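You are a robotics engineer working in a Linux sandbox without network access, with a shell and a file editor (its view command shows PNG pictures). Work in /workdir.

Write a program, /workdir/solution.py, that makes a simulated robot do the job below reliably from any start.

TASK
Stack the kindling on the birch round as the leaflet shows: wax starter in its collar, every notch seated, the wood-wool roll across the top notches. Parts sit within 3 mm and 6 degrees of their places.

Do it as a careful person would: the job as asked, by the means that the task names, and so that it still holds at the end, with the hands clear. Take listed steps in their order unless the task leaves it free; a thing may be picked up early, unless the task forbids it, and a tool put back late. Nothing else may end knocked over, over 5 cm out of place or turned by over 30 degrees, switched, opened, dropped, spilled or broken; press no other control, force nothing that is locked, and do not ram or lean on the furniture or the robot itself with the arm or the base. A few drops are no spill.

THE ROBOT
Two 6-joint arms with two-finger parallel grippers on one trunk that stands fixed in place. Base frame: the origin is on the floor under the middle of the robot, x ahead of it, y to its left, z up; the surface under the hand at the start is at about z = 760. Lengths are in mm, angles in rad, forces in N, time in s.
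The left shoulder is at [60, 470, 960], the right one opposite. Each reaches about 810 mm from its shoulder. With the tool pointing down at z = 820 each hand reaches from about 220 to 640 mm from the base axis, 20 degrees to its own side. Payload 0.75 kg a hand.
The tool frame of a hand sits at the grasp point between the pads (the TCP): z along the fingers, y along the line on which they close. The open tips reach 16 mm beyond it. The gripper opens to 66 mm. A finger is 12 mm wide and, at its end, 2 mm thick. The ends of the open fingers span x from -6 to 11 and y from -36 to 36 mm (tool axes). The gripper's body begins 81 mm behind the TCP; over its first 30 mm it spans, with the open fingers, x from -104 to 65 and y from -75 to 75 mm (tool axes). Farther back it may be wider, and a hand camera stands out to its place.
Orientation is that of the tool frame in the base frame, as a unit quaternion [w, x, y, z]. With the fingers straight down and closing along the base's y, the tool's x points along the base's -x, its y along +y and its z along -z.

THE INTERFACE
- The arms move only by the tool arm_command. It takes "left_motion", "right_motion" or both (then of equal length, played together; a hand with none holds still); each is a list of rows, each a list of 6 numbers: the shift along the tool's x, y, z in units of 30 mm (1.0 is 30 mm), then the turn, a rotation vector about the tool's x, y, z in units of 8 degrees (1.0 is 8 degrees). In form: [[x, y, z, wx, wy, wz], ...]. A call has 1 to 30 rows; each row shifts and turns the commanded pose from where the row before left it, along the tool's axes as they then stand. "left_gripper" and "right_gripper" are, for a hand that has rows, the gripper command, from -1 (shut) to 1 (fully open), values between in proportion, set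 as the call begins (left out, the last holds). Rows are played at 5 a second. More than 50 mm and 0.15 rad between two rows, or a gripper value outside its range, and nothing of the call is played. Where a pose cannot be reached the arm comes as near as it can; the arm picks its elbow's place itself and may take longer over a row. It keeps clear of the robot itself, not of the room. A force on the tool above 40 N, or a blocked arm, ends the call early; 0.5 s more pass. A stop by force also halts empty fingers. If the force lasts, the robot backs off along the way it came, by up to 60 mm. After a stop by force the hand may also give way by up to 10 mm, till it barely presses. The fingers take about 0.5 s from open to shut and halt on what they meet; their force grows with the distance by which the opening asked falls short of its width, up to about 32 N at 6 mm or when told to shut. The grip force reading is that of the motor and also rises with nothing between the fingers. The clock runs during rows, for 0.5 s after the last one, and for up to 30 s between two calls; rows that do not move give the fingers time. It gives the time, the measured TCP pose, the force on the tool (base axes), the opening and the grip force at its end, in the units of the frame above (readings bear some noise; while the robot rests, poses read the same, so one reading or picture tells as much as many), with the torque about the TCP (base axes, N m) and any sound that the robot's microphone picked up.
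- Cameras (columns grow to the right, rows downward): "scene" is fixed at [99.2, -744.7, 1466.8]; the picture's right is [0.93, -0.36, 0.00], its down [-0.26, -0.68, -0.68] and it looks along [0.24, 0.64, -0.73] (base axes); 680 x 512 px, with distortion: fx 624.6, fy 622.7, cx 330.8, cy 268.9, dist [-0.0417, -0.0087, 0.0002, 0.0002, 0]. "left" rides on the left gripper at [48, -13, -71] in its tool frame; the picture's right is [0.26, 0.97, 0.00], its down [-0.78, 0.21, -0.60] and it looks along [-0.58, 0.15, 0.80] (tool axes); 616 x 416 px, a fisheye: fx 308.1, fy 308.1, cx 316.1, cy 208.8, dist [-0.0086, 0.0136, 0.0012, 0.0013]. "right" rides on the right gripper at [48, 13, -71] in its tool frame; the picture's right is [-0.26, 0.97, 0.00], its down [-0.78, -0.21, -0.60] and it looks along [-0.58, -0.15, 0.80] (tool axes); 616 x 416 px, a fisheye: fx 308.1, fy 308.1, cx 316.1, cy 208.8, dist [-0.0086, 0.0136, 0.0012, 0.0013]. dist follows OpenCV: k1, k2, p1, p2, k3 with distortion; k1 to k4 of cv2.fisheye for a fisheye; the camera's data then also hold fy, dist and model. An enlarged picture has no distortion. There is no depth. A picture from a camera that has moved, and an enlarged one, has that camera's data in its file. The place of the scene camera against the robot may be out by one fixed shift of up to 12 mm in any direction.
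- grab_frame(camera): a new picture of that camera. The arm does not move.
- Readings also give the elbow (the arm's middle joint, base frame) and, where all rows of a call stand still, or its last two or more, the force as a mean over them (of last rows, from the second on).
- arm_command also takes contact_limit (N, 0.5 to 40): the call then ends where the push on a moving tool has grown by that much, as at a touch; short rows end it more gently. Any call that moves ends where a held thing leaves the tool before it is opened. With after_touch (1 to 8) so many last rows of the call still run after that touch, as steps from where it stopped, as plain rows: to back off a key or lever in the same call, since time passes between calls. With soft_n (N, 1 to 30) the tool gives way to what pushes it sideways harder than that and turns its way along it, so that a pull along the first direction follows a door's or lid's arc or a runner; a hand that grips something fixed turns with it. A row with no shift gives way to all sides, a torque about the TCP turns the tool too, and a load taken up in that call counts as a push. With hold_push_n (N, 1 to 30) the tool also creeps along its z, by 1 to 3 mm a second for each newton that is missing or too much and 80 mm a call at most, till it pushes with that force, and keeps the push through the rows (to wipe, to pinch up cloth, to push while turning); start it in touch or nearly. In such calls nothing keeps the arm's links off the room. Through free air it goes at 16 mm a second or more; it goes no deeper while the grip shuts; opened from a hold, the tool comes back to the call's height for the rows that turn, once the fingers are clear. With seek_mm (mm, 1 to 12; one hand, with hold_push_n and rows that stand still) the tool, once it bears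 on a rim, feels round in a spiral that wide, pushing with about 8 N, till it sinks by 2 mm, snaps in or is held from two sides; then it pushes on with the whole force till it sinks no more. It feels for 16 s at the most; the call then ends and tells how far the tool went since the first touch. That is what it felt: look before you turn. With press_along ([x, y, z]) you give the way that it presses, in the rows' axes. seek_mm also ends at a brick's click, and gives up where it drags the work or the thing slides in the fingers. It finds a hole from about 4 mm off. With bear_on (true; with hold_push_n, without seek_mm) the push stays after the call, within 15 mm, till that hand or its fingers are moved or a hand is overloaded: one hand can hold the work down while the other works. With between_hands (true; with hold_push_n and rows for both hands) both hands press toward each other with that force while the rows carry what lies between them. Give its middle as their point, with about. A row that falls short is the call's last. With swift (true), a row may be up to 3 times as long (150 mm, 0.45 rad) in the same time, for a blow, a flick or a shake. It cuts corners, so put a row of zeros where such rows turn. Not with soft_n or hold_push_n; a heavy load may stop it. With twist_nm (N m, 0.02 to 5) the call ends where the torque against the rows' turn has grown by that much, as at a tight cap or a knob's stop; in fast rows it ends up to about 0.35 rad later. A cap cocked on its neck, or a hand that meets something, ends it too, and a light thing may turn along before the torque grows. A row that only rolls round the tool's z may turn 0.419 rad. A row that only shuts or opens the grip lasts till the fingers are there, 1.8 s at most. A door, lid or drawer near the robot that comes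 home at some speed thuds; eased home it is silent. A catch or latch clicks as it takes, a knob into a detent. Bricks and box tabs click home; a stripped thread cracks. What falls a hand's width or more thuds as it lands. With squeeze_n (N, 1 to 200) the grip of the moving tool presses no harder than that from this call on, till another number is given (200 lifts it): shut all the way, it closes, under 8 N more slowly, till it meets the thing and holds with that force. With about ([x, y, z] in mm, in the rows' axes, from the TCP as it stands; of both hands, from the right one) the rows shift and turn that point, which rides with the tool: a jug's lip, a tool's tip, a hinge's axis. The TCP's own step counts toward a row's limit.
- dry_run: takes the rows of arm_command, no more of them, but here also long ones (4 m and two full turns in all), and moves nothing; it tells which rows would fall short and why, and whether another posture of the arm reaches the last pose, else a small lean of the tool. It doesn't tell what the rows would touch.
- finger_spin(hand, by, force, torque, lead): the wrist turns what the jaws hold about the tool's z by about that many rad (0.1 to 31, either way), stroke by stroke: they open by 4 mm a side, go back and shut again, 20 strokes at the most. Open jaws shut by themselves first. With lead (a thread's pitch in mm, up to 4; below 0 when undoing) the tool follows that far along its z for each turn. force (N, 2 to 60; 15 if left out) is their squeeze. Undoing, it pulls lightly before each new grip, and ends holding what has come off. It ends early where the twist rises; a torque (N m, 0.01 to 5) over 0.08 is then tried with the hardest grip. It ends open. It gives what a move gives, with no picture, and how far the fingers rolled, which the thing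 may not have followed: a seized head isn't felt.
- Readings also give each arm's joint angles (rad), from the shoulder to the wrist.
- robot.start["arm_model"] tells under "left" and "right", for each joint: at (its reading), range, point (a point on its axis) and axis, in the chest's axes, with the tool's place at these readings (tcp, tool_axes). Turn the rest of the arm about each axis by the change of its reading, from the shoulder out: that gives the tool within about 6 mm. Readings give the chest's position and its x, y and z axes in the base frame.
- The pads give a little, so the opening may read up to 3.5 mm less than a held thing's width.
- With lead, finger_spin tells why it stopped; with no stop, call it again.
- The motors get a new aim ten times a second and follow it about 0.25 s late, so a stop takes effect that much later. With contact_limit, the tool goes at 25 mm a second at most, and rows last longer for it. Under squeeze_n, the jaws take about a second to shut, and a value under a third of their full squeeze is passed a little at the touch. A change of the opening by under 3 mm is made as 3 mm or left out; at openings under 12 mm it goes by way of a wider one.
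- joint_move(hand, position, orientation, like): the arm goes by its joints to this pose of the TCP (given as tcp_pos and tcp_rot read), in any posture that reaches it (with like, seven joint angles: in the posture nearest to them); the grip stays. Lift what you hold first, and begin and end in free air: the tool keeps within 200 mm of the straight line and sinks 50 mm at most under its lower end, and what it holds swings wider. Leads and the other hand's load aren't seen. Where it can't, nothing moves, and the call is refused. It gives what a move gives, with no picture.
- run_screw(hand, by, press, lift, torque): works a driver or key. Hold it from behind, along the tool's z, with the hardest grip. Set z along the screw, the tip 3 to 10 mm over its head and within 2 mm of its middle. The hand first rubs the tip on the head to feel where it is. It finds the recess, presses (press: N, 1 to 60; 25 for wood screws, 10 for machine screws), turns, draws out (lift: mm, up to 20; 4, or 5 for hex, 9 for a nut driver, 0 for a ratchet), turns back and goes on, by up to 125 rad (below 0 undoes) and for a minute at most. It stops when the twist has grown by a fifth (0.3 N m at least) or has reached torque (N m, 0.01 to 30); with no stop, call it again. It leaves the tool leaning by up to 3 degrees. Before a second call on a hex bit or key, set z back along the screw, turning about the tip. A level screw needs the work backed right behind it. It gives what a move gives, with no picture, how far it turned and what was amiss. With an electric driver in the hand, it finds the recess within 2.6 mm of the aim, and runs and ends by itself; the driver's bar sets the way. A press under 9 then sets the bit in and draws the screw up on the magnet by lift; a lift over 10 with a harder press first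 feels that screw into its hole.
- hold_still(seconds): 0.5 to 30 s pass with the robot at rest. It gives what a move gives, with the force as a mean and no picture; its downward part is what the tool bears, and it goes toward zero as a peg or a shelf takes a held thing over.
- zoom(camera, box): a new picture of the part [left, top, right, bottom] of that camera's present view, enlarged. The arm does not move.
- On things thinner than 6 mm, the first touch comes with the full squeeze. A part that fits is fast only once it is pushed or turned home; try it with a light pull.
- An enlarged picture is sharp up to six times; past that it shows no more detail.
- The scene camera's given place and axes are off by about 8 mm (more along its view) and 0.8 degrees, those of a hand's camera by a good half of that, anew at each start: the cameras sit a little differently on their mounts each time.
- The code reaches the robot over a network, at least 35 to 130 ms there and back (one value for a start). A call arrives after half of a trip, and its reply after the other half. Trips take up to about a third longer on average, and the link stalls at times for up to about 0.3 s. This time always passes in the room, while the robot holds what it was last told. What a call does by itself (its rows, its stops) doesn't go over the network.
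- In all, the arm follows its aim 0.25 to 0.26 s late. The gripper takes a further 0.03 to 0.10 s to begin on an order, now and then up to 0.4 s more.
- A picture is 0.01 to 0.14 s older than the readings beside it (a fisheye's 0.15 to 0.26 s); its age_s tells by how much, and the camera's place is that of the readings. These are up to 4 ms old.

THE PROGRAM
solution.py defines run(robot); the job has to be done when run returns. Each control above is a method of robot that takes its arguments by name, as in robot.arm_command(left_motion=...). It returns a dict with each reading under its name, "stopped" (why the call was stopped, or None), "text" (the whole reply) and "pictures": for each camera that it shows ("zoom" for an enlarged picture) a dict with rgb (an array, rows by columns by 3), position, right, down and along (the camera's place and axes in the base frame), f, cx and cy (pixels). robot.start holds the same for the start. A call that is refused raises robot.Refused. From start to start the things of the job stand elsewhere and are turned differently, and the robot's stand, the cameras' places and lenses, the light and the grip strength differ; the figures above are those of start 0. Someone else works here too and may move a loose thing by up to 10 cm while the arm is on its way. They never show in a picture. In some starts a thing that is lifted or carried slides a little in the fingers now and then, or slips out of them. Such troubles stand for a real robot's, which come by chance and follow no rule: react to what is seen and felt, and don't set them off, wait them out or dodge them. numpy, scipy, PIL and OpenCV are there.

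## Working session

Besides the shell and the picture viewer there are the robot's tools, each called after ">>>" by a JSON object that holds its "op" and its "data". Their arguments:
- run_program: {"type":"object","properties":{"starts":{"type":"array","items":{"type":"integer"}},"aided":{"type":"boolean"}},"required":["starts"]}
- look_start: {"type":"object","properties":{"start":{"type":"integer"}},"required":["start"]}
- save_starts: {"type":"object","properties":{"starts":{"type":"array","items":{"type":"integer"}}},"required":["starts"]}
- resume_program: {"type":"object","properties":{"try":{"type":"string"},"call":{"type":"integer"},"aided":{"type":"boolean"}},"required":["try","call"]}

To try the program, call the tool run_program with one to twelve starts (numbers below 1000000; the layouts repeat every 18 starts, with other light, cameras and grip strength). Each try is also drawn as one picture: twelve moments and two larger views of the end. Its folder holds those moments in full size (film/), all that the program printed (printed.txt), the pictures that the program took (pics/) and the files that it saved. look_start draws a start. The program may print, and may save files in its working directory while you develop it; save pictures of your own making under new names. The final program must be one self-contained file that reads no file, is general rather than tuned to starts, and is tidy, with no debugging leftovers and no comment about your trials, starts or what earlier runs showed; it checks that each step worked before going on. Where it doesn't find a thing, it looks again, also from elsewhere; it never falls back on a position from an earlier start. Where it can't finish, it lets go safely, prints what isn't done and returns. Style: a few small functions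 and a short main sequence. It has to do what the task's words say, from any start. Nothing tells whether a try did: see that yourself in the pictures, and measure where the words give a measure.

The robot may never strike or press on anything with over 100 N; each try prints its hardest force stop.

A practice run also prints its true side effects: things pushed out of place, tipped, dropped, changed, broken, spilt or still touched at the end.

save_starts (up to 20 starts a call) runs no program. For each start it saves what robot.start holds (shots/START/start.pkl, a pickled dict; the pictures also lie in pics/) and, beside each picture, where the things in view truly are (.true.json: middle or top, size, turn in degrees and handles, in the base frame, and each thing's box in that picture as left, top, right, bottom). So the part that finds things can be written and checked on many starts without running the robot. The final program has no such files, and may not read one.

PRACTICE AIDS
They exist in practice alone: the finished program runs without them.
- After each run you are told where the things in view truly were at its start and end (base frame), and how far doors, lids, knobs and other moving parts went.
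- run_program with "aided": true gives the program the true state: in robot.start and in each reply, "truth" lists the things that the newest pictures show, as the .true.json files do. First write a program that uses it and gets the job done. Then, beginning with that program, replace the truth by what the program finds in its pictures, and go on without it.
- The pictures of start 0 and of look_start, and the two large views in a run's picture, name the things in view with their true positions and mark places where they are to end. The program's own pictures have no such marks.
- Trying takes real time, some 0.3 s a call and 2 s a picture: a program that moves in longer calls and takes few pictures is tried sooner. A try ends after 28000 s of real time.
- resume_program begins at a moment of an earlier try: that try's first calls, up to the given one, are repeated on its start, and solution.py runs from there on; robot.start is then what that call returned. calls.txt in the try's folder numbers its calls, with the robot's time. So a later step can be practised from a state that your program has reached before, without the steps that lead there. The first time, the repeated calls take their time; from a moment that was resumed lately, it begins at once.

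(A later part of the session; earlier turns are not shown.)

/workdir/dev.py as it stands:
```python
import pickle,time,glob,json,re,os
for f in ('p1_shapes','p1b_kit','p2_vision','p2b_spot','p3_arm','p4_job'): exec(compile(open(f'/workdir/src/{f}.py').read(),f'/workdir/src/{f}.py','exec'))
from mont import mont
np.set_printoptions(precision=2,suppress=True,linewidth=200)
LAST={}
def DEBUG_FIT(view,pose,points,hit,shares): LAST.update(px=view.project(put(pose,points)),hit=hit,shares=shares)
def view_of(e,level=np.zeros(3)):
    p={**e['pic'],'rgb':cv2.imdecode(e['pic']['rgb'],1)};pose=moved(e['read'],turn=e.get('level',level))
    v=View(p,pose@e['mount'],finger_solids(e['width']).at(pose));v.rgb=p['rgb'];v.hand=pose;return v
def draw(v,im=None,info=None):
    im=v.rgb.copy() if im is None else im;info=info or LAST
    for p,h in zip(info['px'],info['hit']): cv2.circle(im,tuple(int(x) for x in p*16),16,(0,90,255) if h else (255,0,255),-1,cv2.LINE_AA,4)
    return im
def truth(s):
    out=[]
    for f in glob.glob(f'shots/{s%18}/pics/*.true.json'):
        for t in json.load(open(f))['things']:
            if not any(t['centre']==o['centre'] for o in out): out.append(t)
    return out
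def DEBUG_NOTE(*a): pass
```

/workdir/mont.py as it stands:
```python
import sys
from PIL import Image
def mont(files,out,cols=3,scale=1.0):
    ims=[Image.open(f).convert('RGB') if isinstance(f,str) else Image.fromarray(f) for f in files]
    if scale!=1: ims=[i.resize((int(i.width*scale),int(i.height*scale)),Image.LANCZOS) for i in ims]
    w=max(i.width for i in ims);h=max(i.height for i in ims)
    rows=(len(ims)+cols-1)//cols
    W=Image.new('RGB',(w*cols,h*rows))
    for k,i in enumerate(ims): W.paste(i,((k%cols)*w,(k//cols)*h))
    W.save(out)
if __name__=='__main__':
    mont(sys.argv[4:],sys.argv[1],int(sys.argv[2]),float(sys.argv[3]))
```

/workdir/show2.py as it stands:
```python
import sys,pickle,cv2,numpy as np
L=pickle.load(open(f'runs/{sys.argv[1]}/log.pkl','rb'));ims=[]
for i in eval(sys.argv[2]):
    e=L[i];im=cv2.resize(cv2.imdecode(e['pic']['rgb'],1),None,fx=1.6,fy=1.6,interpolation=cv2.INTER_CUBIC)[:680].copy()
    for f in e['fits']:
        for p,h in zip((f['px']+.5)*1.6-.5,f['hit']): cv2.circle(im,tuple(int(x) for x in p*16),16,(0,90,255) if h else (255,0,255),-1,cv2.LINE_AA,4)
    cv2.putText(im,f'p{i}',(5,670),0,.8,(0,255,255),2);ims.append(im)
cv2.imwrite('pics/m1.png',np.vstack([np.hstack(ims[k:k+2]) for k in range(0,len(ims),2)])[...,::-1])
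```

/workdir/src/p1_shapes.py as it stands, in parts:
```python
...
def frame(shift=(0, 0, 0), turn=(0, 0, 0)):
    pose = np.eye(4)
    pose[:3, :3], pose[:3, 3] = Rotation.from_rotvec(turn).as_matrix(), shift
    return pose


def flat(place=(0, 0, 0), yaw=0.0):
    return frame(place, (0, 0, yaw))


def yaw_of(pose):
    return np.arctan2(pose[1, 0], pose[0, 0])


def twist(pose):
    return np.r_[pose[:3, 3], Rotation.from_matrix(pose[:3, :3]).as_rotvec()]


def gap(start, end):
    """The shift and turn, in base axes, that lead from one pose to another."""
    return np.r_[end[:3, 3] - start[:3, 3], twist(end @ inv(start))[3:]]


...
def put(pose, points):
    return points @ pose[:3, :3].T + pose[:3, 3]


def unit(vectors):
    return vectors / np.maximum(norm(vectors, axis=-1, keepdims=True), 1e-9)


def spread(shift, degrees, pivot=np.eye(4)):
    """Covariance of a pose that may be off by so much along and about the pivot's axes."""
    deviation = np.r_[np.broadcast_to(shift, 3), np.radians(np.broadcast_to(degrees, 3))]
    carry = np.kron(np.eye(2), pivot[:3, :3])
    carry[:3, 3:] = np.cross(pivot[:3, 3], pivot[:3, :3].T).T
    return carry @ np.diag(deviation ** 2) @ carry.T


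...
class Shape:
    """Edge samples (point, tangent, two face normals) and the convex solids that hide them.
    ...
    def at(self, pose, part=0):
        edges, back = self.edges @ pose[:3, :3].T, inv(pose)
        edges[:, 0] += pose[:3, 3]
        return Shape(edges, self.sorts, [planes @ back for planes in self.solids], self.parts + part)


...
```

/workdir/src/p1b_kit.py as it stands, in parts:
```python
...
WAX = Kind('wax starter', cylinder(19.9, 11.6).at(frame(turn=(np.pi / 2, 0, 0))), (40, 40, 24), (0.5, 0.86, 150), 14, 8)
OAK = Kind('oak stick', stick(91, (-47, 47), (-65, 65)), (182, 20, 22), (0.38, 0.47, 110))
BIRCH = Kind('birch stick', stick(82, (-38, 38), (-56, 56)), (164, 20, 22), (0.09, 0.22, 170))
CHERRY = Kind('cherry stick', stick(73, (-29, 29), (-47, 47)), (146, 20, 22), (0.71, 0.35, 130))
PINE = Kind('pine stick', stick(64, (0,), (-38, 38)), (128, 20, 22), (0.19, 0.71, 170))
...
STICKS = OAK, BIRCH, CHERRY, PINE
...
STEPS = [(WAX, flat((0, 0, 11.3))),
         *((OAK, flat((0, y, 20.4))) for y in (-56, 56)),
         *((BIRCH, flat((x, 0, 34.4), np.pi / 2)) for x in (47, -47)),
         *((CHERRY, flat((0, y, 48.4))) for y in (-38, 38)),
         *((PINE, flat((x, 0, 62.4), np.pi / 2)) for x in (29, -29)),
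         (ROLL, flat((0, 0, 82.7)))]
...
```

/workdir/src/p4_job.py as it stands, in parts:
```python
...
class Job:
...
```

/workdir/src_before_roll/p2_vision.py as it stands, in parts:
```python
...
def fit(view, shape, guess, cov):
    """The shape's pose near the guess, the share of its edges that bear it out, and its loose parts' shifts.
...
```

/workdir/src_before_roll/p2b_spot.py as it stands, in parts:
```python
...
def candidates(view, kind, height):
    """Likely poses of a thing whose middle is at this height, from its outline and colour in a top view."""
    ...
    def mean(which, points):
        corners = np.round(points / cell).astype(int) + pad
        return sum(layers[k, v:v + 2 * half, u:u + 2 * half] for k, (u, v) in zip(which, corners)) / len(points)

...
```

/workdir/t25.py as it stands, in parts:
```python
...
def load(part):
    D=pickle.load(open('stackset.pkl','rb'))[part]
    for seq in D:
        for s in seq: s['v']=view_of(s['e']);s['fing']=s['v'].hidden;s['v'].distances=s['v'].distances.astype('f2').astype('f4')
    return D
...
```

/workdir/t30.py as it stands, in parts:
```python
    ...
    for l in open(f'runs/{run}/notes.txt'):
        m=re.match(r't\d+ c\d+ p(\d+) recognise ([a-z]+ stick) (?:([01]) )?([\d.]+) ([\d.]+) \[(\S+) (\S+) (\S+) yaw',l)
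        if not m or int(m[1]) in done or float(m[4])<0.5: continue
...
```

```bash
cd /workdir && python - <<'E'
import pickle,glob,numpy as np
np.set_printoptions(precision=1,suppress=True,linewidth=200)
for run in sorted(glob.glob('runs/01[6-9]*')+glob.glob('runs/020*')):
    L=pickle.load(open(run+'/log.pkl','rb'))[:110]
    o=[]
    for s in('left','right'):
        A=np.degrees([e['level'][:2] for e in L if e['side']==s and e['level'].any()])
        o.append(f'{s} x {A[:,0].min():5.1f}..{A[:,0].max():5.1f} y {A[:,1].min():5.1f}..{A[:,1].max():5.1f}' if len(A) else s+' -')
    print(run[5:].ljust(12),*o)
L=pickle.load(open('runs/020_start20/log.pkl','rb'))
for i,e in enumerate(L[:54]):
    if e['side']=='right': print(i,np.degrees(e['level']),e['read'][:3,3],e['width'])
E
grep -E ' p(1[0-9]|2[0-9]|3[0-2]) ' runs/020_start20/notes.txt | grep -v -E 'misfit|held' | cut -c1-130 | head -50
```

```text
016_start0   left - right x  -0.7.. -0.7 y   2.4..  2.4
016_start10  left - right x  -0.6.. -0.6 y   0.9..  0.9
016_start26  left x   0.8..  0.8 y   1.4..  1.4 right -
016_start27  left x  -1.5.. -1.5 y  -0.5.. -0.5 right -
016_start30  left x   1.3..  1.3 y   0.2..  0.2 right -
016_start34  left x   1.2..  1.2 y   0.7..  0.7 right -
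017_start0   left x  -2.1.. -0.7 y  -0.3..  0.5 right x  -2.3..  4.1 y   1.5..  3.3
018_start10  left x  -2.1.. -0.6 y   0.2..  1.0 right x  -2.3..  2.2 y   0.5..  3.1
018_start26  left x  -1.5..  2.2 y   0.9..  4.3 right x   3.5..  6.1 y  -0.3..  1.2
018_start27  left x  -1.8.. -0.3 y  -1.4..  0.2 right x  -1.3..  3.1 y  -3.8.. -2.6
018_start30  left x   0.4..  1.9 y  -0.2..  2.1 right x   1.5..  3.6 y   2.1..  2.8
018_start34  left x  -0.2..  2.1 y  -0.5..  1.8 right x   2.5..  6.5 y  -0.9..  0.0
018_start35  left x   0.3..  2.1 y  -2.4.. -0.0 right x   0.1..  0.4 y   0.8..  1.3
019_start21  left x   2.6..  5.2 y  -3.3..  1.3 right x  -1.6..  1.7 y   0.6..  1.5
019_start29  left x  -5.8.. -3.6 y  -2.1.. -0.7 right x  -2.0..  2.4 y  -1.5..  1.1
020_start19  left x  -2.3..  0.9 y  -0.5..  8.2 right x   0.5..  3.2 y  -0.9.. -0.7
020_start20  left x   1.7..  3.0 y  -0.7..  2.4 right x   3.9.. 11.0 y  -0.2..  1.9
020_start23  left x  -2.2..  2.4 y  -0.2..  4.3 right x  -0.3..  1.3 y  -2.0.. -1.3
020_start32  left x  -0.8..  0.7 y   1.4..  2.7 right x  -0.8..  0.2 y  -1.0..  0.0
3 [0. 0. 0.] [ 326.4 -478.2  995.7] 65.9
4 [0. 0. 0.] [ 328.5 -281.3  999. ] 65.9
5 [0. 0. 0.] [ 329.   -81.1 1001.6] 65.9
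13 [0. 0. 0.] [ 307.4 -203.2  867.1] 65.9
14 [3.9 0.1 0. ] [ 364.2 -204.9  822.2] 35.9
15 [6.9 1.  0. ] [119.8  -1.6 894.9] 19.6
28 [6.9 1.  0. ] [ 324.2 -262.1  861.9] 65.9
29 [5.4 0.7 0. ] [ 365.9 -258.4  817.4] 35.9
30 [7.5 1.9 0. ] [ 309.9 -246.9  868.7] 65.9
31 [7.4 0.6 0. ] [ 368.5 -253.2  820.1] 35.9
32 [10.1  1.5  0. ] [119.6  -1.1 896.7] 19.4
45 [10.1  1.5  0. ] [ 316.8 -103.4  867.5] 65.9
46 [9.6 0.6 0. ] [359.6 -95.1 818.6] 35.9
47 [8.  1.9 0. ] [321.9 -97.6 874.3] 65.9
48 [8.  1.9 0. ] [ 323.1 -127.4  875.5] 65.9
49 [8.  1.9 0. ] [ 365.5 -132.2  829.2] 35.9
50 [4.8 0.3 0. ] [ 329.7 -139.4  873. ] 65.9
51 [ 4.6 -0.1  0. ] [ 370.4 -132.2  839.6] 35.9
52 [6.5 0.8 0. ] [ 324.5 -138.5  869.2] 65.9
t62 c32 p10 track 0.86 [0.8 0.5 -0.2 0.1 -0.1 0.3]
t63 c34 p11 track 0.92 [0.3 -0.5 0.0 0.1 -0.1 -0.0]
t63 c34 p11 landed 0 [-0.6 0.8 -0.7 -0.8 0.7 -0.4] [0.0 0.0] []
t66 c37 p12 track 0.83 [-0.4 -0.4 2.8 -0.0 -0.0 -0.3]
t66 c37 p12 check wax starter 0.97 [-1.0 0.9 -0.0 0.0 0.0 -0.0] -0.20
t66 c37 p12 STEP oak stick
t74 c40 p13 recognise oak stick 0 0.89 0.67 [361 -216 776 yaw -1 tilt 3.9]
t78 c43 p14 track 0.76 [0.5 -3.6 -1.8 -3.1 -0.9 0.0]
t81 c45 p14 grasp error [1.1 1.0 1.3 -0.1 -0.3 0.4]
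t83 c47 p14 width 19.60
t91 c51 p15 MOVE None ["right hand out of reach, approached as far as the arm can: row 3 (row 3: the arm would meet the robot's bo
t103 c57 p16 recognise oak stick 0 0.97 0.79 [117 -9 843 yaw -88 tilt 0.9]
t107 c60 p17 track 0.71 [1.5 0.5 0.0 -0.2 -0.6 -0.1]
t110 c62 p17 grasp error [1.2 0.0 0.0 -0.0 -0.2 -0.0]
t113 c64 p17 width 19.40
t117 c66 p18 track 0.82 [-1.6 -0.1 -2.4 -0.1 0.2 -0.5]
t121 c69 p19 track 0.80 [0.2 2.3 -1.9 0.2 0.2 0.3]
t126 c73 p20 track 0.82 [0.3 -1.6 1.6 -0.3 -0.1 -0.0]
t126 c73 p20 landed 0 [0.4 0.7 -0.1 0.4 0.6 0.1] [0.1 0.2] [-1.0 0.5]
t129 c76 p21 track 0.79 [-0.2 -0.3 3.5 -0.1 0.1 -0.1]
t129 c76 p21 check oak stick 0.96 [0.3 0.6 0.0 -0.0 -0.0 -0.1] 0.11
t129 c76 p21 STEP oak stick
t136 c79 p22 recognise oak stick 0 0.90 0.59 [373 515 777 yaw -3 tilt 2.8]
t140 c82 p23 track 0.98 [-0.8 0.8 -0.2 -0.0 -0.3 0.3]
t143 c84 p23 grasp error [0.4 0.8 0.1 -0.1 -0.2 0.1]
t145 c86 p23 width 19.40
t149 c88 p24 track 0.79 [-2.8 -1.7 -3.6 -1.0 2.3 0.6]
t153 c91 p25 track 0.95 [2.1 0.7 0.4 0.1 -0.1 0.2]
t159 c95 p26 track 0.91 [0.1 -0.2 0.6 -0.2 -0.1 0.0]
t159 c95 p26 landed 0 [0.2 0.6 0.3 0.2 -0.2 0.1] [0.2 0.3] [-1.1 0.8 0.5 0.8]
t162 c98 p27 track 0.87 [-1.0 0.2 2.4 0.2 0.3 -0.2]
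t162 c98 p27 check oak stick 0.94 [0.2 0.3 0.0 -0.0 -0.0 -0.4] 0.70
t162 c98 p27 STEP birch stick
t170 c102 p28 recognise birch stick 0 0.88 0.68 [361 -259 773 yaw -1 tilt 1.6]
t173 c105 p29 track 0.61 [1.8 -5.3 -3.1 -2.1 -1.2 0.1]
t177 c107 p29 grasp error [1.0 0.2 3.7 0.0 -0.1 0.4]
t179 c109 p29 width 19.60
t179 c112 p29 INJECT drop row 4 [354.1 -241.2 896.1]
t183 c112 p29 MOVE INJECTED drop [] [354 -241 896 yaw -173 tilt 173.1]
t183 c112 p29 MISHAP the right arm INJECTED drop
t186 c115 p30 recognise birch stick 0 0.78 0.76 [363 -254 769 yaw -1 tilt 1.2]
t190 c118 p31 track 0.72 [1.3 -7.6 -0.8 -2.8 -0.8 -0.1]
t193 c120 p31 grasp error [1.7 2.2 5.4 0.3 -0.4 0.0]
t196 c122 p31 width 19.40
```

```bash
cd /workdir && python show2.py 020_start20 "[13,14,29,31]"; python - <<'E'
import pickle
L=pickle.load(open('/workdir/runs/020_start20/log.pkl','rb'))
for i in (13,14,29,31): print(i,[(t['name'],t['centre'],t['yaw']) for t in L[i]['truth'] if ('oak' in t['name'] or 'birch st' in t['name']) and t['centre'][1]<0],L[i]['fits'][-1]['pose'][:3,3].round(1))
E
```

```text
13 [('notched oak stick', [364.0, -218.0, 776.0], -178.0), ('notched birch stick', [365.0, -271.0, 776.0], -178.0)] [ 360.5 -216.1  775.7]
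14 [('notched oak stick', [364.0, -218.0, 776.0], -178.0), ('notched birch stick', [365.0, -271.0, 776.0], -178.0)] [ 360.9 -213.5  773.2]
29 [('notched birch stick', [365.0, -271.0, 776.0], -178.0)] [ 363.6 -266.3  770.3]
31 [('notched birch stick', [370.0, -268.0, 776.0], -179.0)] [ 366.2 -262.3  769.1]
```

View /workdir/pics/m1.png

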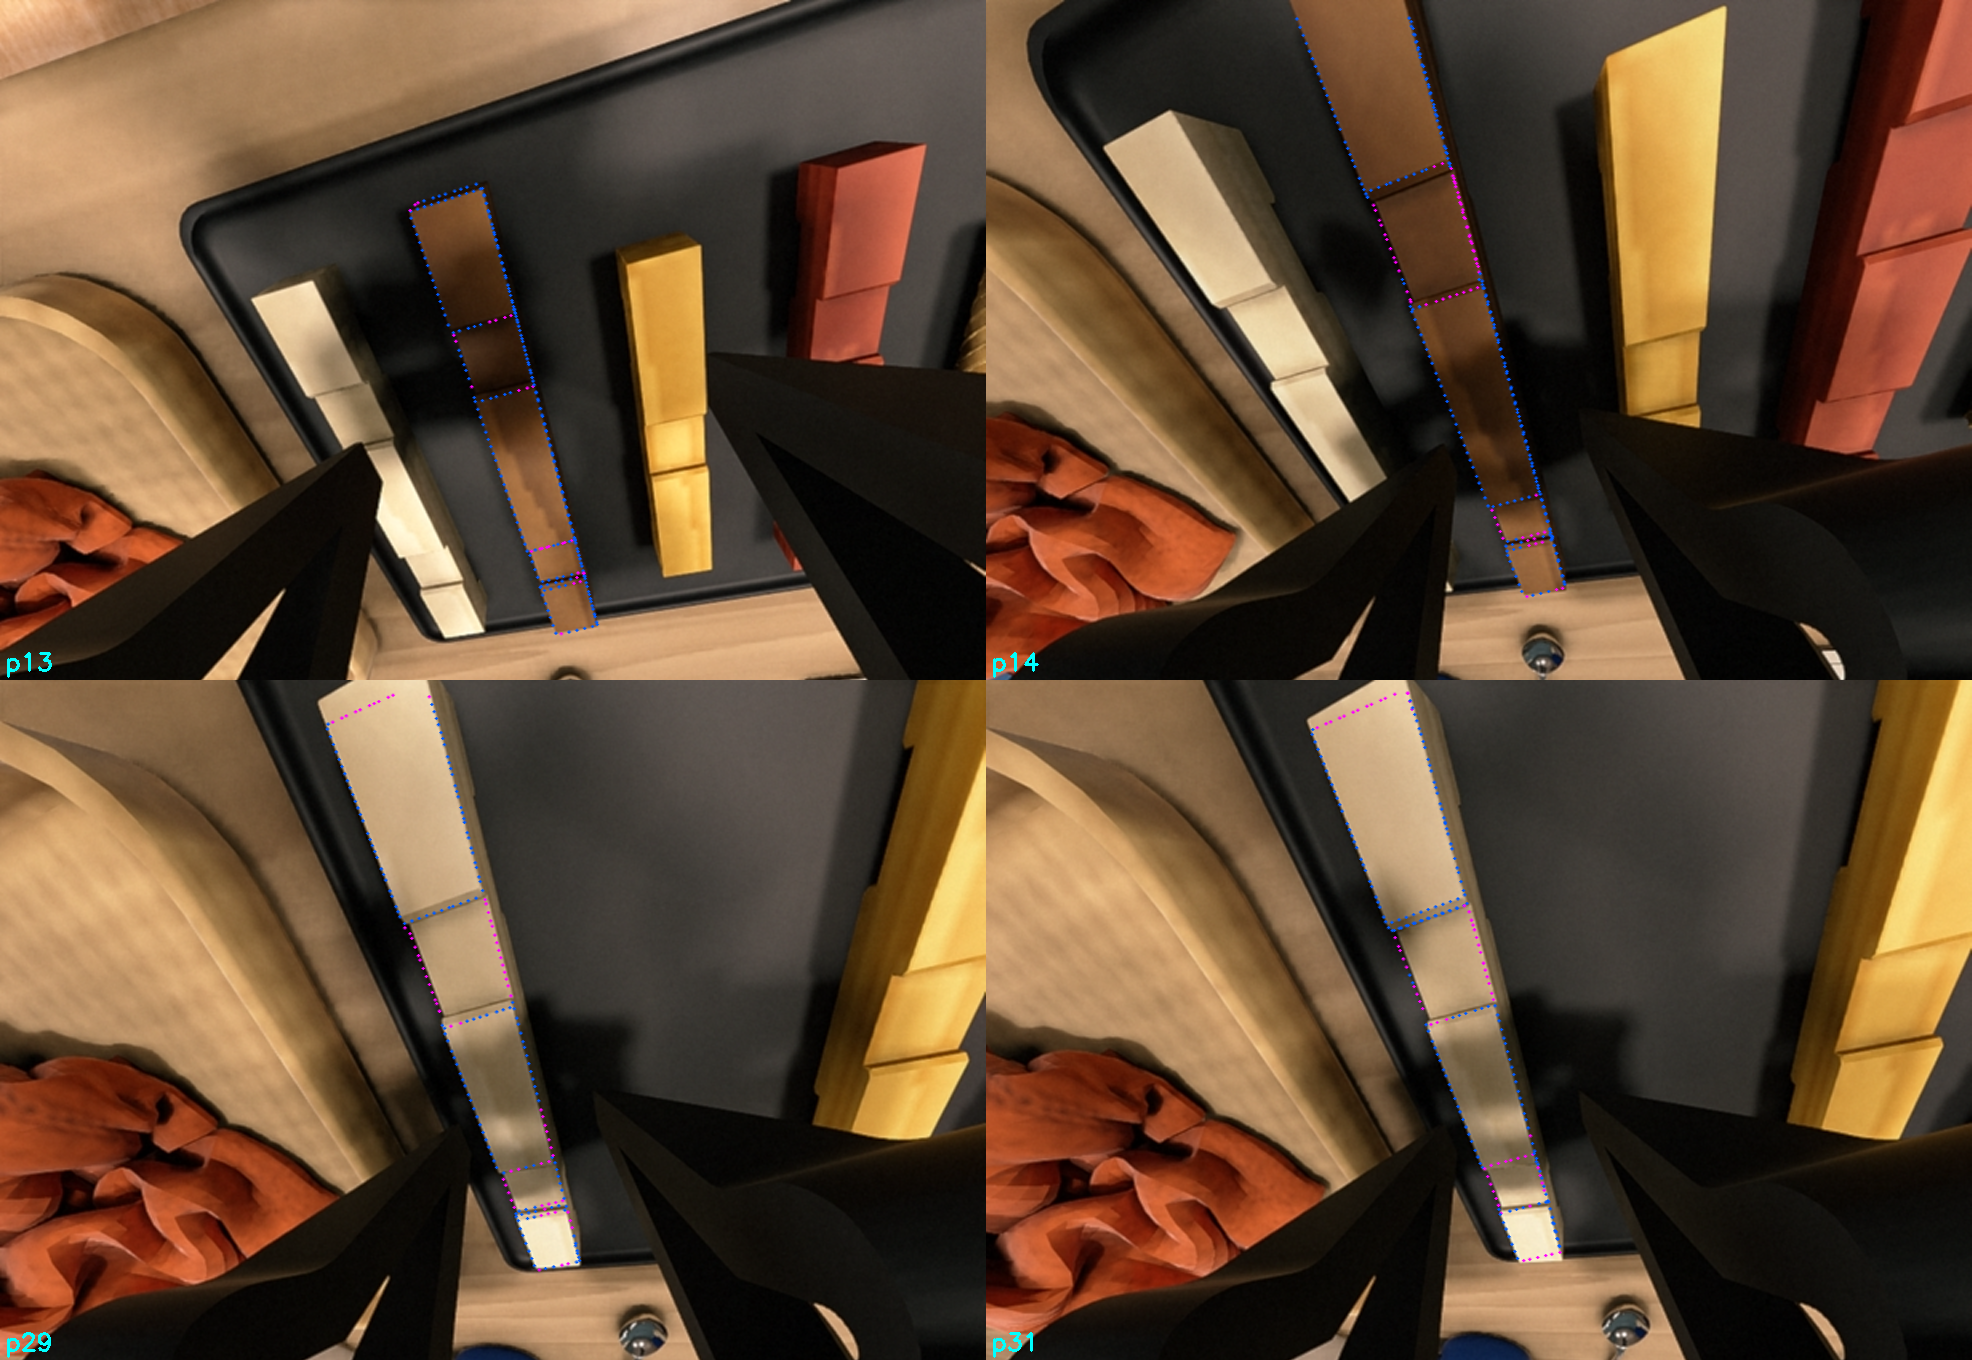

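```bash
cd /workdir && cat > t31.py <<'E'
# reference camera poses for the looks at parts on the trays
from dev import *
import sys
KINDS={k.name:k for k in [WAX,OAK,BIRCH,CHERRY,PINE]}
out=[]
for run in sorted(glob.glob('runs/01[7-9]*')+glob.glob('runs/020*'))[int(sys.argv[1])::2]:
    L=pickle.load(open(run+'/log.pkl','rb'));N=open(run+'/notes.txt').read().split('\n');todo={}
    for i,l in enumerate(N[:-1]):
        m=re.match(r't\d+ c\d+ p(\d+) recognise ([a-z]+ stick) (?:([01]) )?([\d.]+) ([\d.]+) \[(\S+) (\S+) (\S+) yaw',l)
        if m and float(m[4])>0.65 and float(m[5])>.15 and float(m[8])<800 and int(m[1])<100:
            c=np.array([float(m[k]) for k in(6,7,8)]);todo[int(m[1])]=(m[2],c,'far')
            if ' track ' in N[i+1]: todo[int(m[1])+1]=(m[2],c,'near')
    for p,(name,c,what) in todo.items():
        e=L[p];T=[t for t in e['truth'] if t.get('centre') and t['centre'][2]<790 and t['name'].replace('notched ','') in KINDS and norm(np.array(t['centre'])-c)<170]
        me=[t for t in T if t['name'].endswith(name) and norm(np.array(t['centre'])-c)<25]
        if not me or any(t['tilt']>1 for t in T) or len(T)<2: continue
        P=lambda t:flat(t['centre'],np.radians(t['yaw']));O=P(me[0]);O=O@flat(yaw=np.pi*round(-yaw_of(O)/np.pi))
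        shape=sum((KINDS[t['name'].replace('notched ','')].shape.at(inv(O)@P(t),k+1) for k,t in enumerate(T)),Shape())
        v=view_of(e);F=min((f['pose'] for f in e['fits']),key=lambda q:norm(q[:3,3]-c));F=F@flat(yaw=np.pi*round(-yaw_of(F)/np.pi))
        best=(None,0)
        for r in(0,-.1,.1):
            g=F@frame((0,0,11),(r,0,0))@frame((0,0,-11))
            for _ in range(2): g,s,_=fit(v,shape,g,spread(2,(2.5,1.5,1)))
            if s>best[1]: best=(g,s)
        out.append(dict(run=run,p=p,name=name,what=what,ref=best[0],share=best[1],old=F,n=len(T)))
pickle.dump(out,open(f'leanref{sys.argv[1]}.pkl','wb'))
E
export OMP_NUM_THREADS=1; (timeout 560 python t31.py 0 &  timeout 560 python t31.py 1; wait); python - <<'E'
from dev import *
R=pickle.load(open('leanref0.pkl','rb'))+pickle.load(open('leanref1.pkl','rb'))
print(len(R),np.percentile([r['share'] for r in R],[0,10,50]))
import collections
Ls={}
for run in sorted({r['run'] for r in R}):
    L=pickle.load(open(run+'/log.pkl','rb'))
    for side in('left','right'):
        o=[]
        for r in R:
            e=L[r['p']]
            if r['run']==run and e['side']==side and r['share']>.7:
                true=np.degrees(e['level']+np.cross(r['ref'][:3,2],(0,0,1)));err=np.degrees(twist(inv(r['ref'])@r['old'])[3])
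                o.append('%s%.0f/%.0f(%+.0f)'%(r['what'][0],true[0],true[1],err))
        print(run[5:],side[0],*o[:12])
E
```

```text
161 [0.8  0.89 0.95]Traceback (most recent call last):
  File "<stdin>", line 11, in <module>
IndexError: list index out of range
```

```bash
cd /workdir && python - <<'E'
from dev import *
R=pickle.load(open('leanref0.pkl','rb'))+pickle.load(open('leanref1.pkl','rb'))
for run in sorted({r['run'] for r in R}):
    L=pickle.load(open(run+'/log.pkl','rb'))
    for side in('left','right'):
        o=[]
        for r in R:
            if r['run']!=run: continue
            e=L[r['p']]
            if e['side']==side and r['share']>.7:
                true=np.degrees(e['level']+np.cross(r['ref'][:3,2],(0,0,1)));err=np.degrees(twist(inv(r['ref'])@r['old'])[3])
                o.append('%s%.0f/%.0f(%+.0f)'%(r['what'][0],true[0],true[1],err))
        print(run[5:],side[0],*o[:10])
E
```

```text
017_start0 l f-1/-0(-0) n-1/-0(-0) f-1/0(-0) n-1/0(+0) f-1/0(-0) n-1/-0(-0)
017_start0 r f0/3(+1) n0/2(-2) f1/2(+1) n1/2(-0) f1/3(-0) n0/2(-4)
018_start10 l f-1/0(-0) n-1/0(+1) f-1/1(+1) n-1/1(+0) f-1/1(+0) n-1/0(-0)
018_start10 r f0/1(-1) n0/1(-2) f0/1(+0) n0/2(-1) f0/1(-0) n-0/1(-0)
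018_start26 l f-0/2(+1) n-0/2(+0) f-0/2(+0) n-0/2(+0) f-0/2(-0) n-0/1(+0) f1/1(+0) n1/1(+0)
018_start26 r f-1/1(-5) n-1/1(-4) f-1/1(-7) n-1/1(-2)
018_start27 l f-0/-1(+1) n-0/-1(+0) f-1/-1(+0) n-1/-1(-0) f-1/-1(+0) n-1/-1(-0)
018_start27 r f-1/-3(-4) n-1/-4(-4) f-1/-3(-1) n-2/-3(-0) f2/-3(+0) n-0/-4(-0)
018_start30 l f1/2(+0) n1/2(+0) f1/1(-0) n1/1(+0) f1/2(+0) n1/2(-0)
018_start30 r f2/2(-2) n1/3(-0) f2/2(-0) n1/2(-0) f2/3(-1) n2/3(-0)
018_start34 l f0/1(+0) n0/1(+0) f0/1(-1) n0/1(-1) f-0/1(-1) n0/1(-0)
018_start34 r f4/-1(+1) n4/-1(-1) f3/-1(-1) n4/-1(-0) f4/0(+0) n4/-0(-2)
018_start35 l f2/-0(+1) n2/-0(+0) f2/-1(-0) n2/-1(+0) f2/-0(+0) n2/-1(+0)
018_start35 r f0/1(+0) n0/1(+0) f0/1(-0) n0/1(+0) f1/1(+0) n0/1(+0)
019_start21 l f4/2(+1) n4/2(+1) f4/1(+0) f4/1(+0) n4/1(+0) f4/1(+0) n4/1(-0) f4/1(+0) n4/1(-0)
019_start21 r f-2/1(+0) n-1/1(-0) f-2/1(+0) n-1/1(-0) f-1/0(-3) n-1/1(-0)
019_start29 l f1/-2(+5) n1/-2(+6) f0/-2(+5) n0/-2(+6) f1/-2(+6) n1/-2(+2)
019_start29 r f-1/0(-2) n-1/0(-3) f-2/1(-0) n-1/0(-0) f-1/0(-0) n-1/0(-1) f0/0(-0) n1/-0(-1) f-1/-0(-2) n1/0(-1)
020_start19 l f-2/-1(+0) n-2/-0(+0) f-2/0(-0) n-2/0(+0) f-2/0(-2) n-2/-0(+0)
020_start19 r f1/-1(-3) n1/-1(-0) f0/-1(-0) n0/-1(-0) f2/-1(-1) n1/-1(-0)
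020_start20 l f2/2(+0) n2/2(+0) f2/1(+0) n2/2(+0) f2/2(+0) n2/2(+0)
020_start20 r f-2/-0(-6) n-2/0(-9) f-2/0(-8) n-2/0(-9) f-2/0(-9) n-2/0(-12) f-2/-1(-11) n-1/-0(-10)
020_start23 l f0/2(+0) n0/2(+0) f0/2(+0) n0/2(+0) f0/3(-0) n0/2(-0) f2/0(+0) n1/1(+0)
020_start23 r f1/-2(+1) n1/-2(+1) f1/-2(+1) n1/-2(+1) f1/-1(+0) n1/-1(+0) f1/-1(-0) n1/-1(-0)
020_start32 l f-0/1(-0) n-1/1(+0)
020_start32 r f-1/-0(-0) n-1/-0(-0)
```

```bash
cd /workdir && cat > t32.py <<'E'
from dev import *
import dev,sys
R=pickle.load(open('leanref0.pkl','rb'))+pickle.load(open('leanref1.pkl','rb'))
KINDS={k.name:k for k in STICKS}
def mk(g):
    def facing(shape):
        fronts = ((shape.edges[:, 2:] * unit(shape.edges[:, :1])).sum(2) < -g[0]).sum(1)
        return np.choose(shape.sorts, [fronts > 0, fronts == 2, fronts == 1]), fronts == 1
    return facing
G=[0];dev.facing=mk(G);_rf=dev.rough_fit
variants=eval(sys.argv[1]);res={v:[] for v in variants};run=None;rng=np.random.default_rng(1)
for r in R:
    if r['share']<.8: continue
    if r['run']!=run: run=r['run'];L=pickle.load(open(run+'/log.pkl','rb'))
    v=view_of(L[r['p']]);kind=KINDS[r['name']];ref=r['ref']
    for roll in(-3,3):
      g=ref@frame((0,0,11),np.radians([roll,rng.normal()*1.5,rng.normal()]))@frame(np.array((0,0,-11))+rng.normal(size=3)*(2,1,1))
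      for var in variants:
        G[0]=var[0]
        def rf(*a): p=_rf(*a);G[0]=var[1];return p
        dev.rough_fit=rf
        sight=np.r_[0.04*(inv(g)@v.camera)[:3,3],0,0,0]
        p,s,_=fit(v,kind.shape,g,spread((5,2.5,2),(3,3,2.5))+np.outer(sight,sight))
        t=twist(inv(ref)@p);sg=1 if L[r['p']]['side']=='left' else -1
        res[var].append((r['what']=='near',s,sg*np.degrees(t[3]),np.degrees(t[4]),*t[:3]))
for var,A in res.items():
    A=np.array(A)
    for near in(0,1):
        B=A[A[:,0]==near];print(var,'near' if near else 'far ','share',np.percentile(B[:,1],[0,5,50]).round(2),'roll',np.percentile(B[:,2],[0,5,50,95,100]).round(1),'pitch sd %.1f'%B[:,3].std(),'xyz sd',B[:,4:].std(0).round(1))
E
export OMP_NUM_THREADS=1; (timeout 560 python t32.py "[(0,0),(.15,0),(.3,0)]" > o1.txt &  timeout 560 python t32.py "[(.15,.15),(.15,.06),(.3,.3)]" > o2.txt; wait); cat o1.txt o2.txt
```

```text
(0, 0) far  share [0.74 0.84 0.94] roll [-2.5 -1.9  0.4  2.2  5.4] pitch sd 0.4 xyz sd [0.6 0.3 0.9]
(0, 0) near share [0.57 0.88 0.96] roll [-1.6 -0.7  0.2  1.9  3.6] pitch sd 0.4 xyz sd [0.3 0.2 0.5]
(0.15, 0) far  share [0.65 0.8  0.92] roll [-2.6 -1.2  0.4  2.2  5.3] pitch sd 0.5 xyz sd [0.9 0.2 1.2]
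(0.15, 0) near share [0.46 0.83 0.96] roll [-2.2 -0.8  0.2  2.2  4.3] pitch sd 0.5 xyz sd [0.3 0.2 0.7]
(0.3, 0) far  share [0.59 0.79 0.92] roll [-1.9 -1.1  0.4  2.2  6.6] pitch sd 0.5 xyz sd [0.8 0.2 1.1]
(0.3, 0) near share [0.77 0.87 0.96] roll [-1.4 -0.7  0.2  2.6  4.7] pitch sd 0.4 xyz sd [0.2 0.2 0.5]
(0.15, 0.15) far  share [0.68 0.85 0.95] roll [-2.7 -1.4  0.1  1.7  2.1] pitch sd 0.6 xyz sd [0.9 0.3 1.3]
(0.15, 0.15) near share [0.69 0.85 0.96] roll [-2.3 -1.4 -0.   1.5  3.4] pitch sd 0.5 xyz sd [0.2 0.2 0.8]
(0.15, 0.06) far  share [0.65 0.81 0.93] roll [-2.7 -1.3  0.2  1.6  2.2] pitch sd 0.6 xyz sd [0.9 0.3 1.3]
(0.15, 0.06) near share [0.43 0.83 0.96] roll [-2.4 -1.   0.1  1.8  3.4] pitch sd 0.5 xyz sd [0.3 0.2 0.8]
(0.3, 0.3) far  share [0.68 0.84 0.94] roll [-2.3 -1.5  0.2  1.6  2.1] pitch sd 0.6 xyz sd [0.9 0.3 1.2]
(0.3, 0.3) near share [0.81 0.88 0.97] roll [-2.2 -1.3 -0.2  1.6  3.3] pitch sd 0.5 xyz sd [0.2 0.2 0.5]
```

```bash
cd /workdir && cat > t33.py <<'E'
from dev import *
import dev,sys
R=pickle.load(open('leanref0.pkl','rb'))+pickle.load(open('leanref1.pkl','rb'))
KINDS={k.name:k for k in STICKS}
G=[0]
def facing(shape):
    fronts = ((shape.edges[:, 2:] * unit(shape.edges[:, :1])).sum(2) < -G[0]).sum(1)
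    return np.choose(shape.sorts, [fronts > 0, fronts == 2, fronts == 1]), fronts == 1
dev.facing=facing
variants=eval(sys.argv[1]);res={v:[] for v in variants};run=None
for r in R:
    if r['share']<.8: continue
    if r['run']!=run: run=r['run'];L=pickle.load(open(run+'/log.pkl','rb'))
    e=L[r['p']];v0=view_of(e);kind=KINDS[r['name']];sg=1 if e['side']=='left' else -1
    true=e['level']+np.cross(r['ref'][:3,2],(0,0,1))
    for off in(-3,0,3):
      v=view_of({**e,'level':true+np.radians([off*sg,0,0])});ref=v.camera@inv(v0.camera)@r['ref'];G[0]=0
      g=min((c[1] for c in candidates(v,kind,776)),key=lambda q:norm(q[:2,3]-ref[:2,3])) if r['what']=='far' else flat(put(ref,np.array([0,0,11.]))-(0,1,11),yaw_of(ref))
      g=g@flat(yaw=np.pi*round(-yaw_of(g)/np.pi))
      for var in variants:
        G[0]=var[0]
        sight=np.r_[0.04*(inv(g)@v.camera)[:3,3],0,0,0]
        p,s,_=fit(v,kind.shape,g,spread((5,2.5,2),(var[1],var[1],2.5))+np.outer(sight,sight) if r['what']=='far' else spread(2.5,1,inv(g)@v.hand)+spread(.5,.2))
        t=twist(inv(ref)@p)
        res[var].append((r['what']=='near',s,sg*np.degrees(t[3]),np.degrees(t[4]),*t[:3],off))
for var,A in res.items():
    A=np.array(A)
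    for near in(0,1):
      for off in(-3,0,3):
        B=A[(A[:,0]==near)&(A[:,-1]==off)];print(var,'near' if near else 'far ',off,'share',np.percentile(B[:,1],[0,5,50]).round(2),'roll',np.percentile(B[:,2],[0,5,50,95,100]).round(1),'pitch sd %.1f'%B[:,3].std(),'xyz sd',B[:,4:7].std(0).round(1))
E
export OMP_NUM_THREADS=1; (timeout 570 python t33.py "[(0,3),(.15,3)]" > o1.txt &  timeout 570 python t33.py "[(.25,3)]" > o2.txt; wait); cat o1.txt o2.txt
```

```text
(0, 3) far  -3 share [0.63 0.78 0.93] roll [-0.   0.1  0.9  2.5  5.7] pitch sd 0.4 xyz sd [0.7 0.3 1.1]
(0, 3) far  0 share [0.82 0.84 0.94] roll [-2.  -0.8  0.1  2.   5.3] pitch sd 0.3 xyz sd [0.3 0.2 0.5]
(0, 3) far  3 share [0.78 0.84 0.94] roll [-3.4 -2.1 -0.1  1.8  3.4] pitch sd 0.3 xyz sd [0.4 0.2 0.6]
(0, 3) near -3 share [0.82 0.86 0.96] roll [0.3 0.4 2.1 3.3 5. ] pitch sd 0.3 xyz sd [0.2 0.3 0.5]
(0, 3) near 0 share [0.78 0.88 0.96] roll [-0.4 -0.2  0.1  1.3  2.2] pitch sd 0.2 xyz sd [0.2 0.1 0.2]
(0, 3) near 3 share [0.62 0.83 0.95] roll [-1.9 -1.3 -0.4  0.   1.1] pitch sd 0.4 xyz sd [0.2 0.2 0.3]
(0.15, 3) far  -3 share [0.63 0.8  0.94] roll [-0.6  0.2  1.   1.9  2.9] pitch sd 0.6 xyz sd [0.9 0.2 1.1]
(0.15, 3) far  0 share [0.68 0.85 0.94] roll [-1.8 -0.8  0.1  0.8  1.2] pitch sd 0.7 xyz sd [1.1 0.3 1.6]
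(0.15, 3) far  3 share [0.74 0.86 0.94] roll [-2.4 -1.8 -0.7  0.   0.3] pitch sd 0.5 xyz sd [0.9 0.3 1.3]
(0.15, 3) near -3 share [0.86 0.88 0.96] roll [0.4 0.6 2.1 2.7 3.1] pitch sd 0.3 xyz sd [0.2 0.3 0.3]
(0.15, 3) near 0 share [0.78 0.87 0.97] roll [-0.6 -0.4 -0.   0.4  0.7] pitch sd 0.3 xyz sd [0.2 0.1 0.5]
(0.15, 3) near 3 share [0.76 0.87 0.96] roll [-2.6 -2.5 -2.1 -0.2 -0. ] pitch sd 0.3 xyz sd [0.2 0.3 0.4]
(0.25, 3) far  -3 share [0.63 0.79 0.94] roll [-0.2  0.3  1.   2.   2.9] pitch sd 0.6 xyz sd [0.9 0.2 1.1]
(0.25, 3) far  0 share [0.68 0.85 0.94] roll [-1.5 -0.8  0.1  0.8  1.2] pitch sd 0.6 xyz sd [0.9 0.3 1.3]
(0.25, 3) far  3 share [0.8  0.87 0.94] roll [-2.3 -1.7 -0.8  0.   0.6] pitch sd 0.6 xyz sd [0.9 0.3 1.3]
(0.25, 3) near -3 share [0.84 0.88 0.97] roll [1.2 1.5 2.1 2.7 3. ] pitch sd 0.3 xyz sd [0.2 0.3 0.4]
(0.25, 3) near 0 share [0.83 0.89 0.96] roll [-0.6 -0.4 -0.   0.4  0.7] pitch sd 0.3 xyz sd [0.2 0.1 0.4]
(0.25, 3) near 3 share [0.78 0.87 0.96] roll [-2.6 -2.5 -2.1 -1.3 -0.9] pitch sd 0.2 xyz sd [0.2 0.4 0.2]
```

```bash
cd /workdir && cat > t34.py <<'E'
from dev import *
import dev,sys,collections
G=[0]
def facing(shape):
    fronts = ((shape.edges[:, 2:] * unit(shape.edges[:, :1])).sum(2) < -G[0]).sum(1)
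    return np.choose(shape.sorts, [fronts > 0, fronts == 2, fronts == 1]), fronts == 1
dev.facing=facing
res=collections.defaultdict(list)
for run in sys.argv[1:]:
    L=pickle.load(open(f'runs/{run}/log.pkl','rb'));N=open(f'runs/{run}/notes.txt').read().split('\n');n=-1
    for i,l in enumerate(N[:-1]):
        if ' STEP ' in l: n+=1
        if ' landed ' not in l: continue
        for p in(int(l.split()[2][1:])-k for k in(0,1)):
            e=L[p];kind=STEPS[n][0]
            if len(e['fits'])!=2: continue
            job=Job.__new__(Job);job.shifts=np.zeros((n,2));H,B=(f['pose'] for f in e['fits']);o=[]
            for G[0] in(0,.15):
                v=view_of(e);held=inv(v.hand)@H;r=np.arcsin(held[1,2]);g=H@frame((0,0,11),(r*np.sign(held[1,1]),0,0))@frame((0,0,-11));hg=inv(v.hand)@g
                h,s,_=fit(v,kind.shape,g,spread((2.5,.8,1.7),(1.5,2,1),inv(hg)));v.hidden+=kind.shape.at(h)
                b,s2,_=fit(v,job.stack,B,spread(1.2,.5,inv(B)@v.hand)+spread(.5,.2));hh=inv(v.hand)@h
                o.append((s,s2,np.degrees(np.arcsin(hh[1,2])),hh[1,3],h,b))
            res[e['side'],kind.name if kind not in STICKS else 'stick'].append((*o[0][:4],*o[1][:4],*gap(o[0][4],o[1][4])[:3],*gap(o[0][5],o[1][5])[:3]))
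for k,A in sorted(res.items()):
    A=np.array(A);print(k,len(A))
    for nm,B in(('old',A[:,:4]),('new',A[:,4:8])): print('  ',nm,'share held/stack min',B[:,:2].min(0),'mean',B[:,:2].mean(0),'roll,y mean',B[:,2:].mean(0),'sd',B[:,2:].std(0))
    print('   held change',A[:,8:11].mean(0),A[:,8:11].std(0),'stack change',A[:,11:].mean(0),A[:,11:].std(0))
E
export OMP_NUM_THREADS=1; (timeout 570 python t34.py 017_start0 018_start10 020_start32 > o1.txt &  timeout 570 python t34.py 018_start26 018_start27 018_start34 018_start35 > o2.txt; wait); cat o1.txt o2.txt
```

```text
('right', 'stick') 34
   old share held/stack min [0.92 0.79] mean [0.97 0.9 ] roll,y mean [-0.33 -0.07] sd [0.5  0.08]
   new share held/stack min [0.94 0.82] mean [0.98 0.89] roll,y mean [-0.65  0.  ] sd [0.48 0.06]
   held change [-0.02  0.03  0.03] [0.07 0.06 0.08] stack change [-0.    0.01 -0.  ] [0.03 0.04 0.05]
('right', 'wax starter') 6
   old share held/stack min [0.86 0.87] mean [0.91 0.89] roll,y mean [-0.14 -0.24] sd [0.37 0.25]
   new share held/stack min [0.81 0.87] mean [0.86 0.88] roll,y mean [-0.06 -0.4 ] sd [0.31 0.4 ]
   held change [ 0.42  0.12 -0.32] [1.03 0.56 0.91] stack change [-0.02 -0.01  0.02] [0.03 0.05 0.03]
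('right', 'wood-wool roll') 4
   old share held/stack min [0.9  0.86] mean [0.91 0.89] roll,y mean [ 0.03 -0.03] sd [0.07 0.05]
   new share held/stack min [0.89 0.85] mean [0.92 0.89] roll,y mean [0.02 0.03] sd [0.03 0.11]
   held change [0.   0.06 0.66] [0.08 0.1  0.37] stack change [-0.01 -0.    0.03] [0.01 0.02 0.02]
('left', 'stick') 66
   old share held/stack min [0.84 0.74] mean [0.95 0.88] roll,y mean [ 0.23 -0.07] sd [0.44 0.07]
   new share held/stack min [0.86 0.77] mean [0.95 0.87] roll,y mean [ 0.36 -0.1 ] sd [0.49 0.09]
   held change [-0.01 -0.02  0.  ] [0.05 0.06 0.14] stack change [-0.   -0.    0.01] [0.04 0.07 0.1 ]
('left', 'wax starter') 8
   old share held/stack min [0.87 0.83] mean [0.94 0.89] roll,y mean [0.12 0.04] sd [0.15 0.06]
   new share held/stack min [0.67 0.87] mean [0.85 0.9 ] roll,y mean [0.09 0.04] sd [0.27 0.09]
   held change [-0.04  0.03  0.03] [0.18 0.18 0.29] stack change [-0.01 -0.01 -0.  ] [0.03 0.1  0.02]
('left', 'wood-wool roll') 10
   old share held/stack min [0.88 0.79] mean [0.91 0.85] roll,y mean [0.02 0.03] sd [0.07 0.06]
   new share held/stack min [0.89 0.79] mean [0.91 0.84] roll,y mean [ 0.1  -0.08] sd [0.12 0.05]
   held change [-0.03 -0.11  0.74] [0.13 0.04 0.16] stack change [-0.01  0.03  0.04] [0.08 0.09 0.08]
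```

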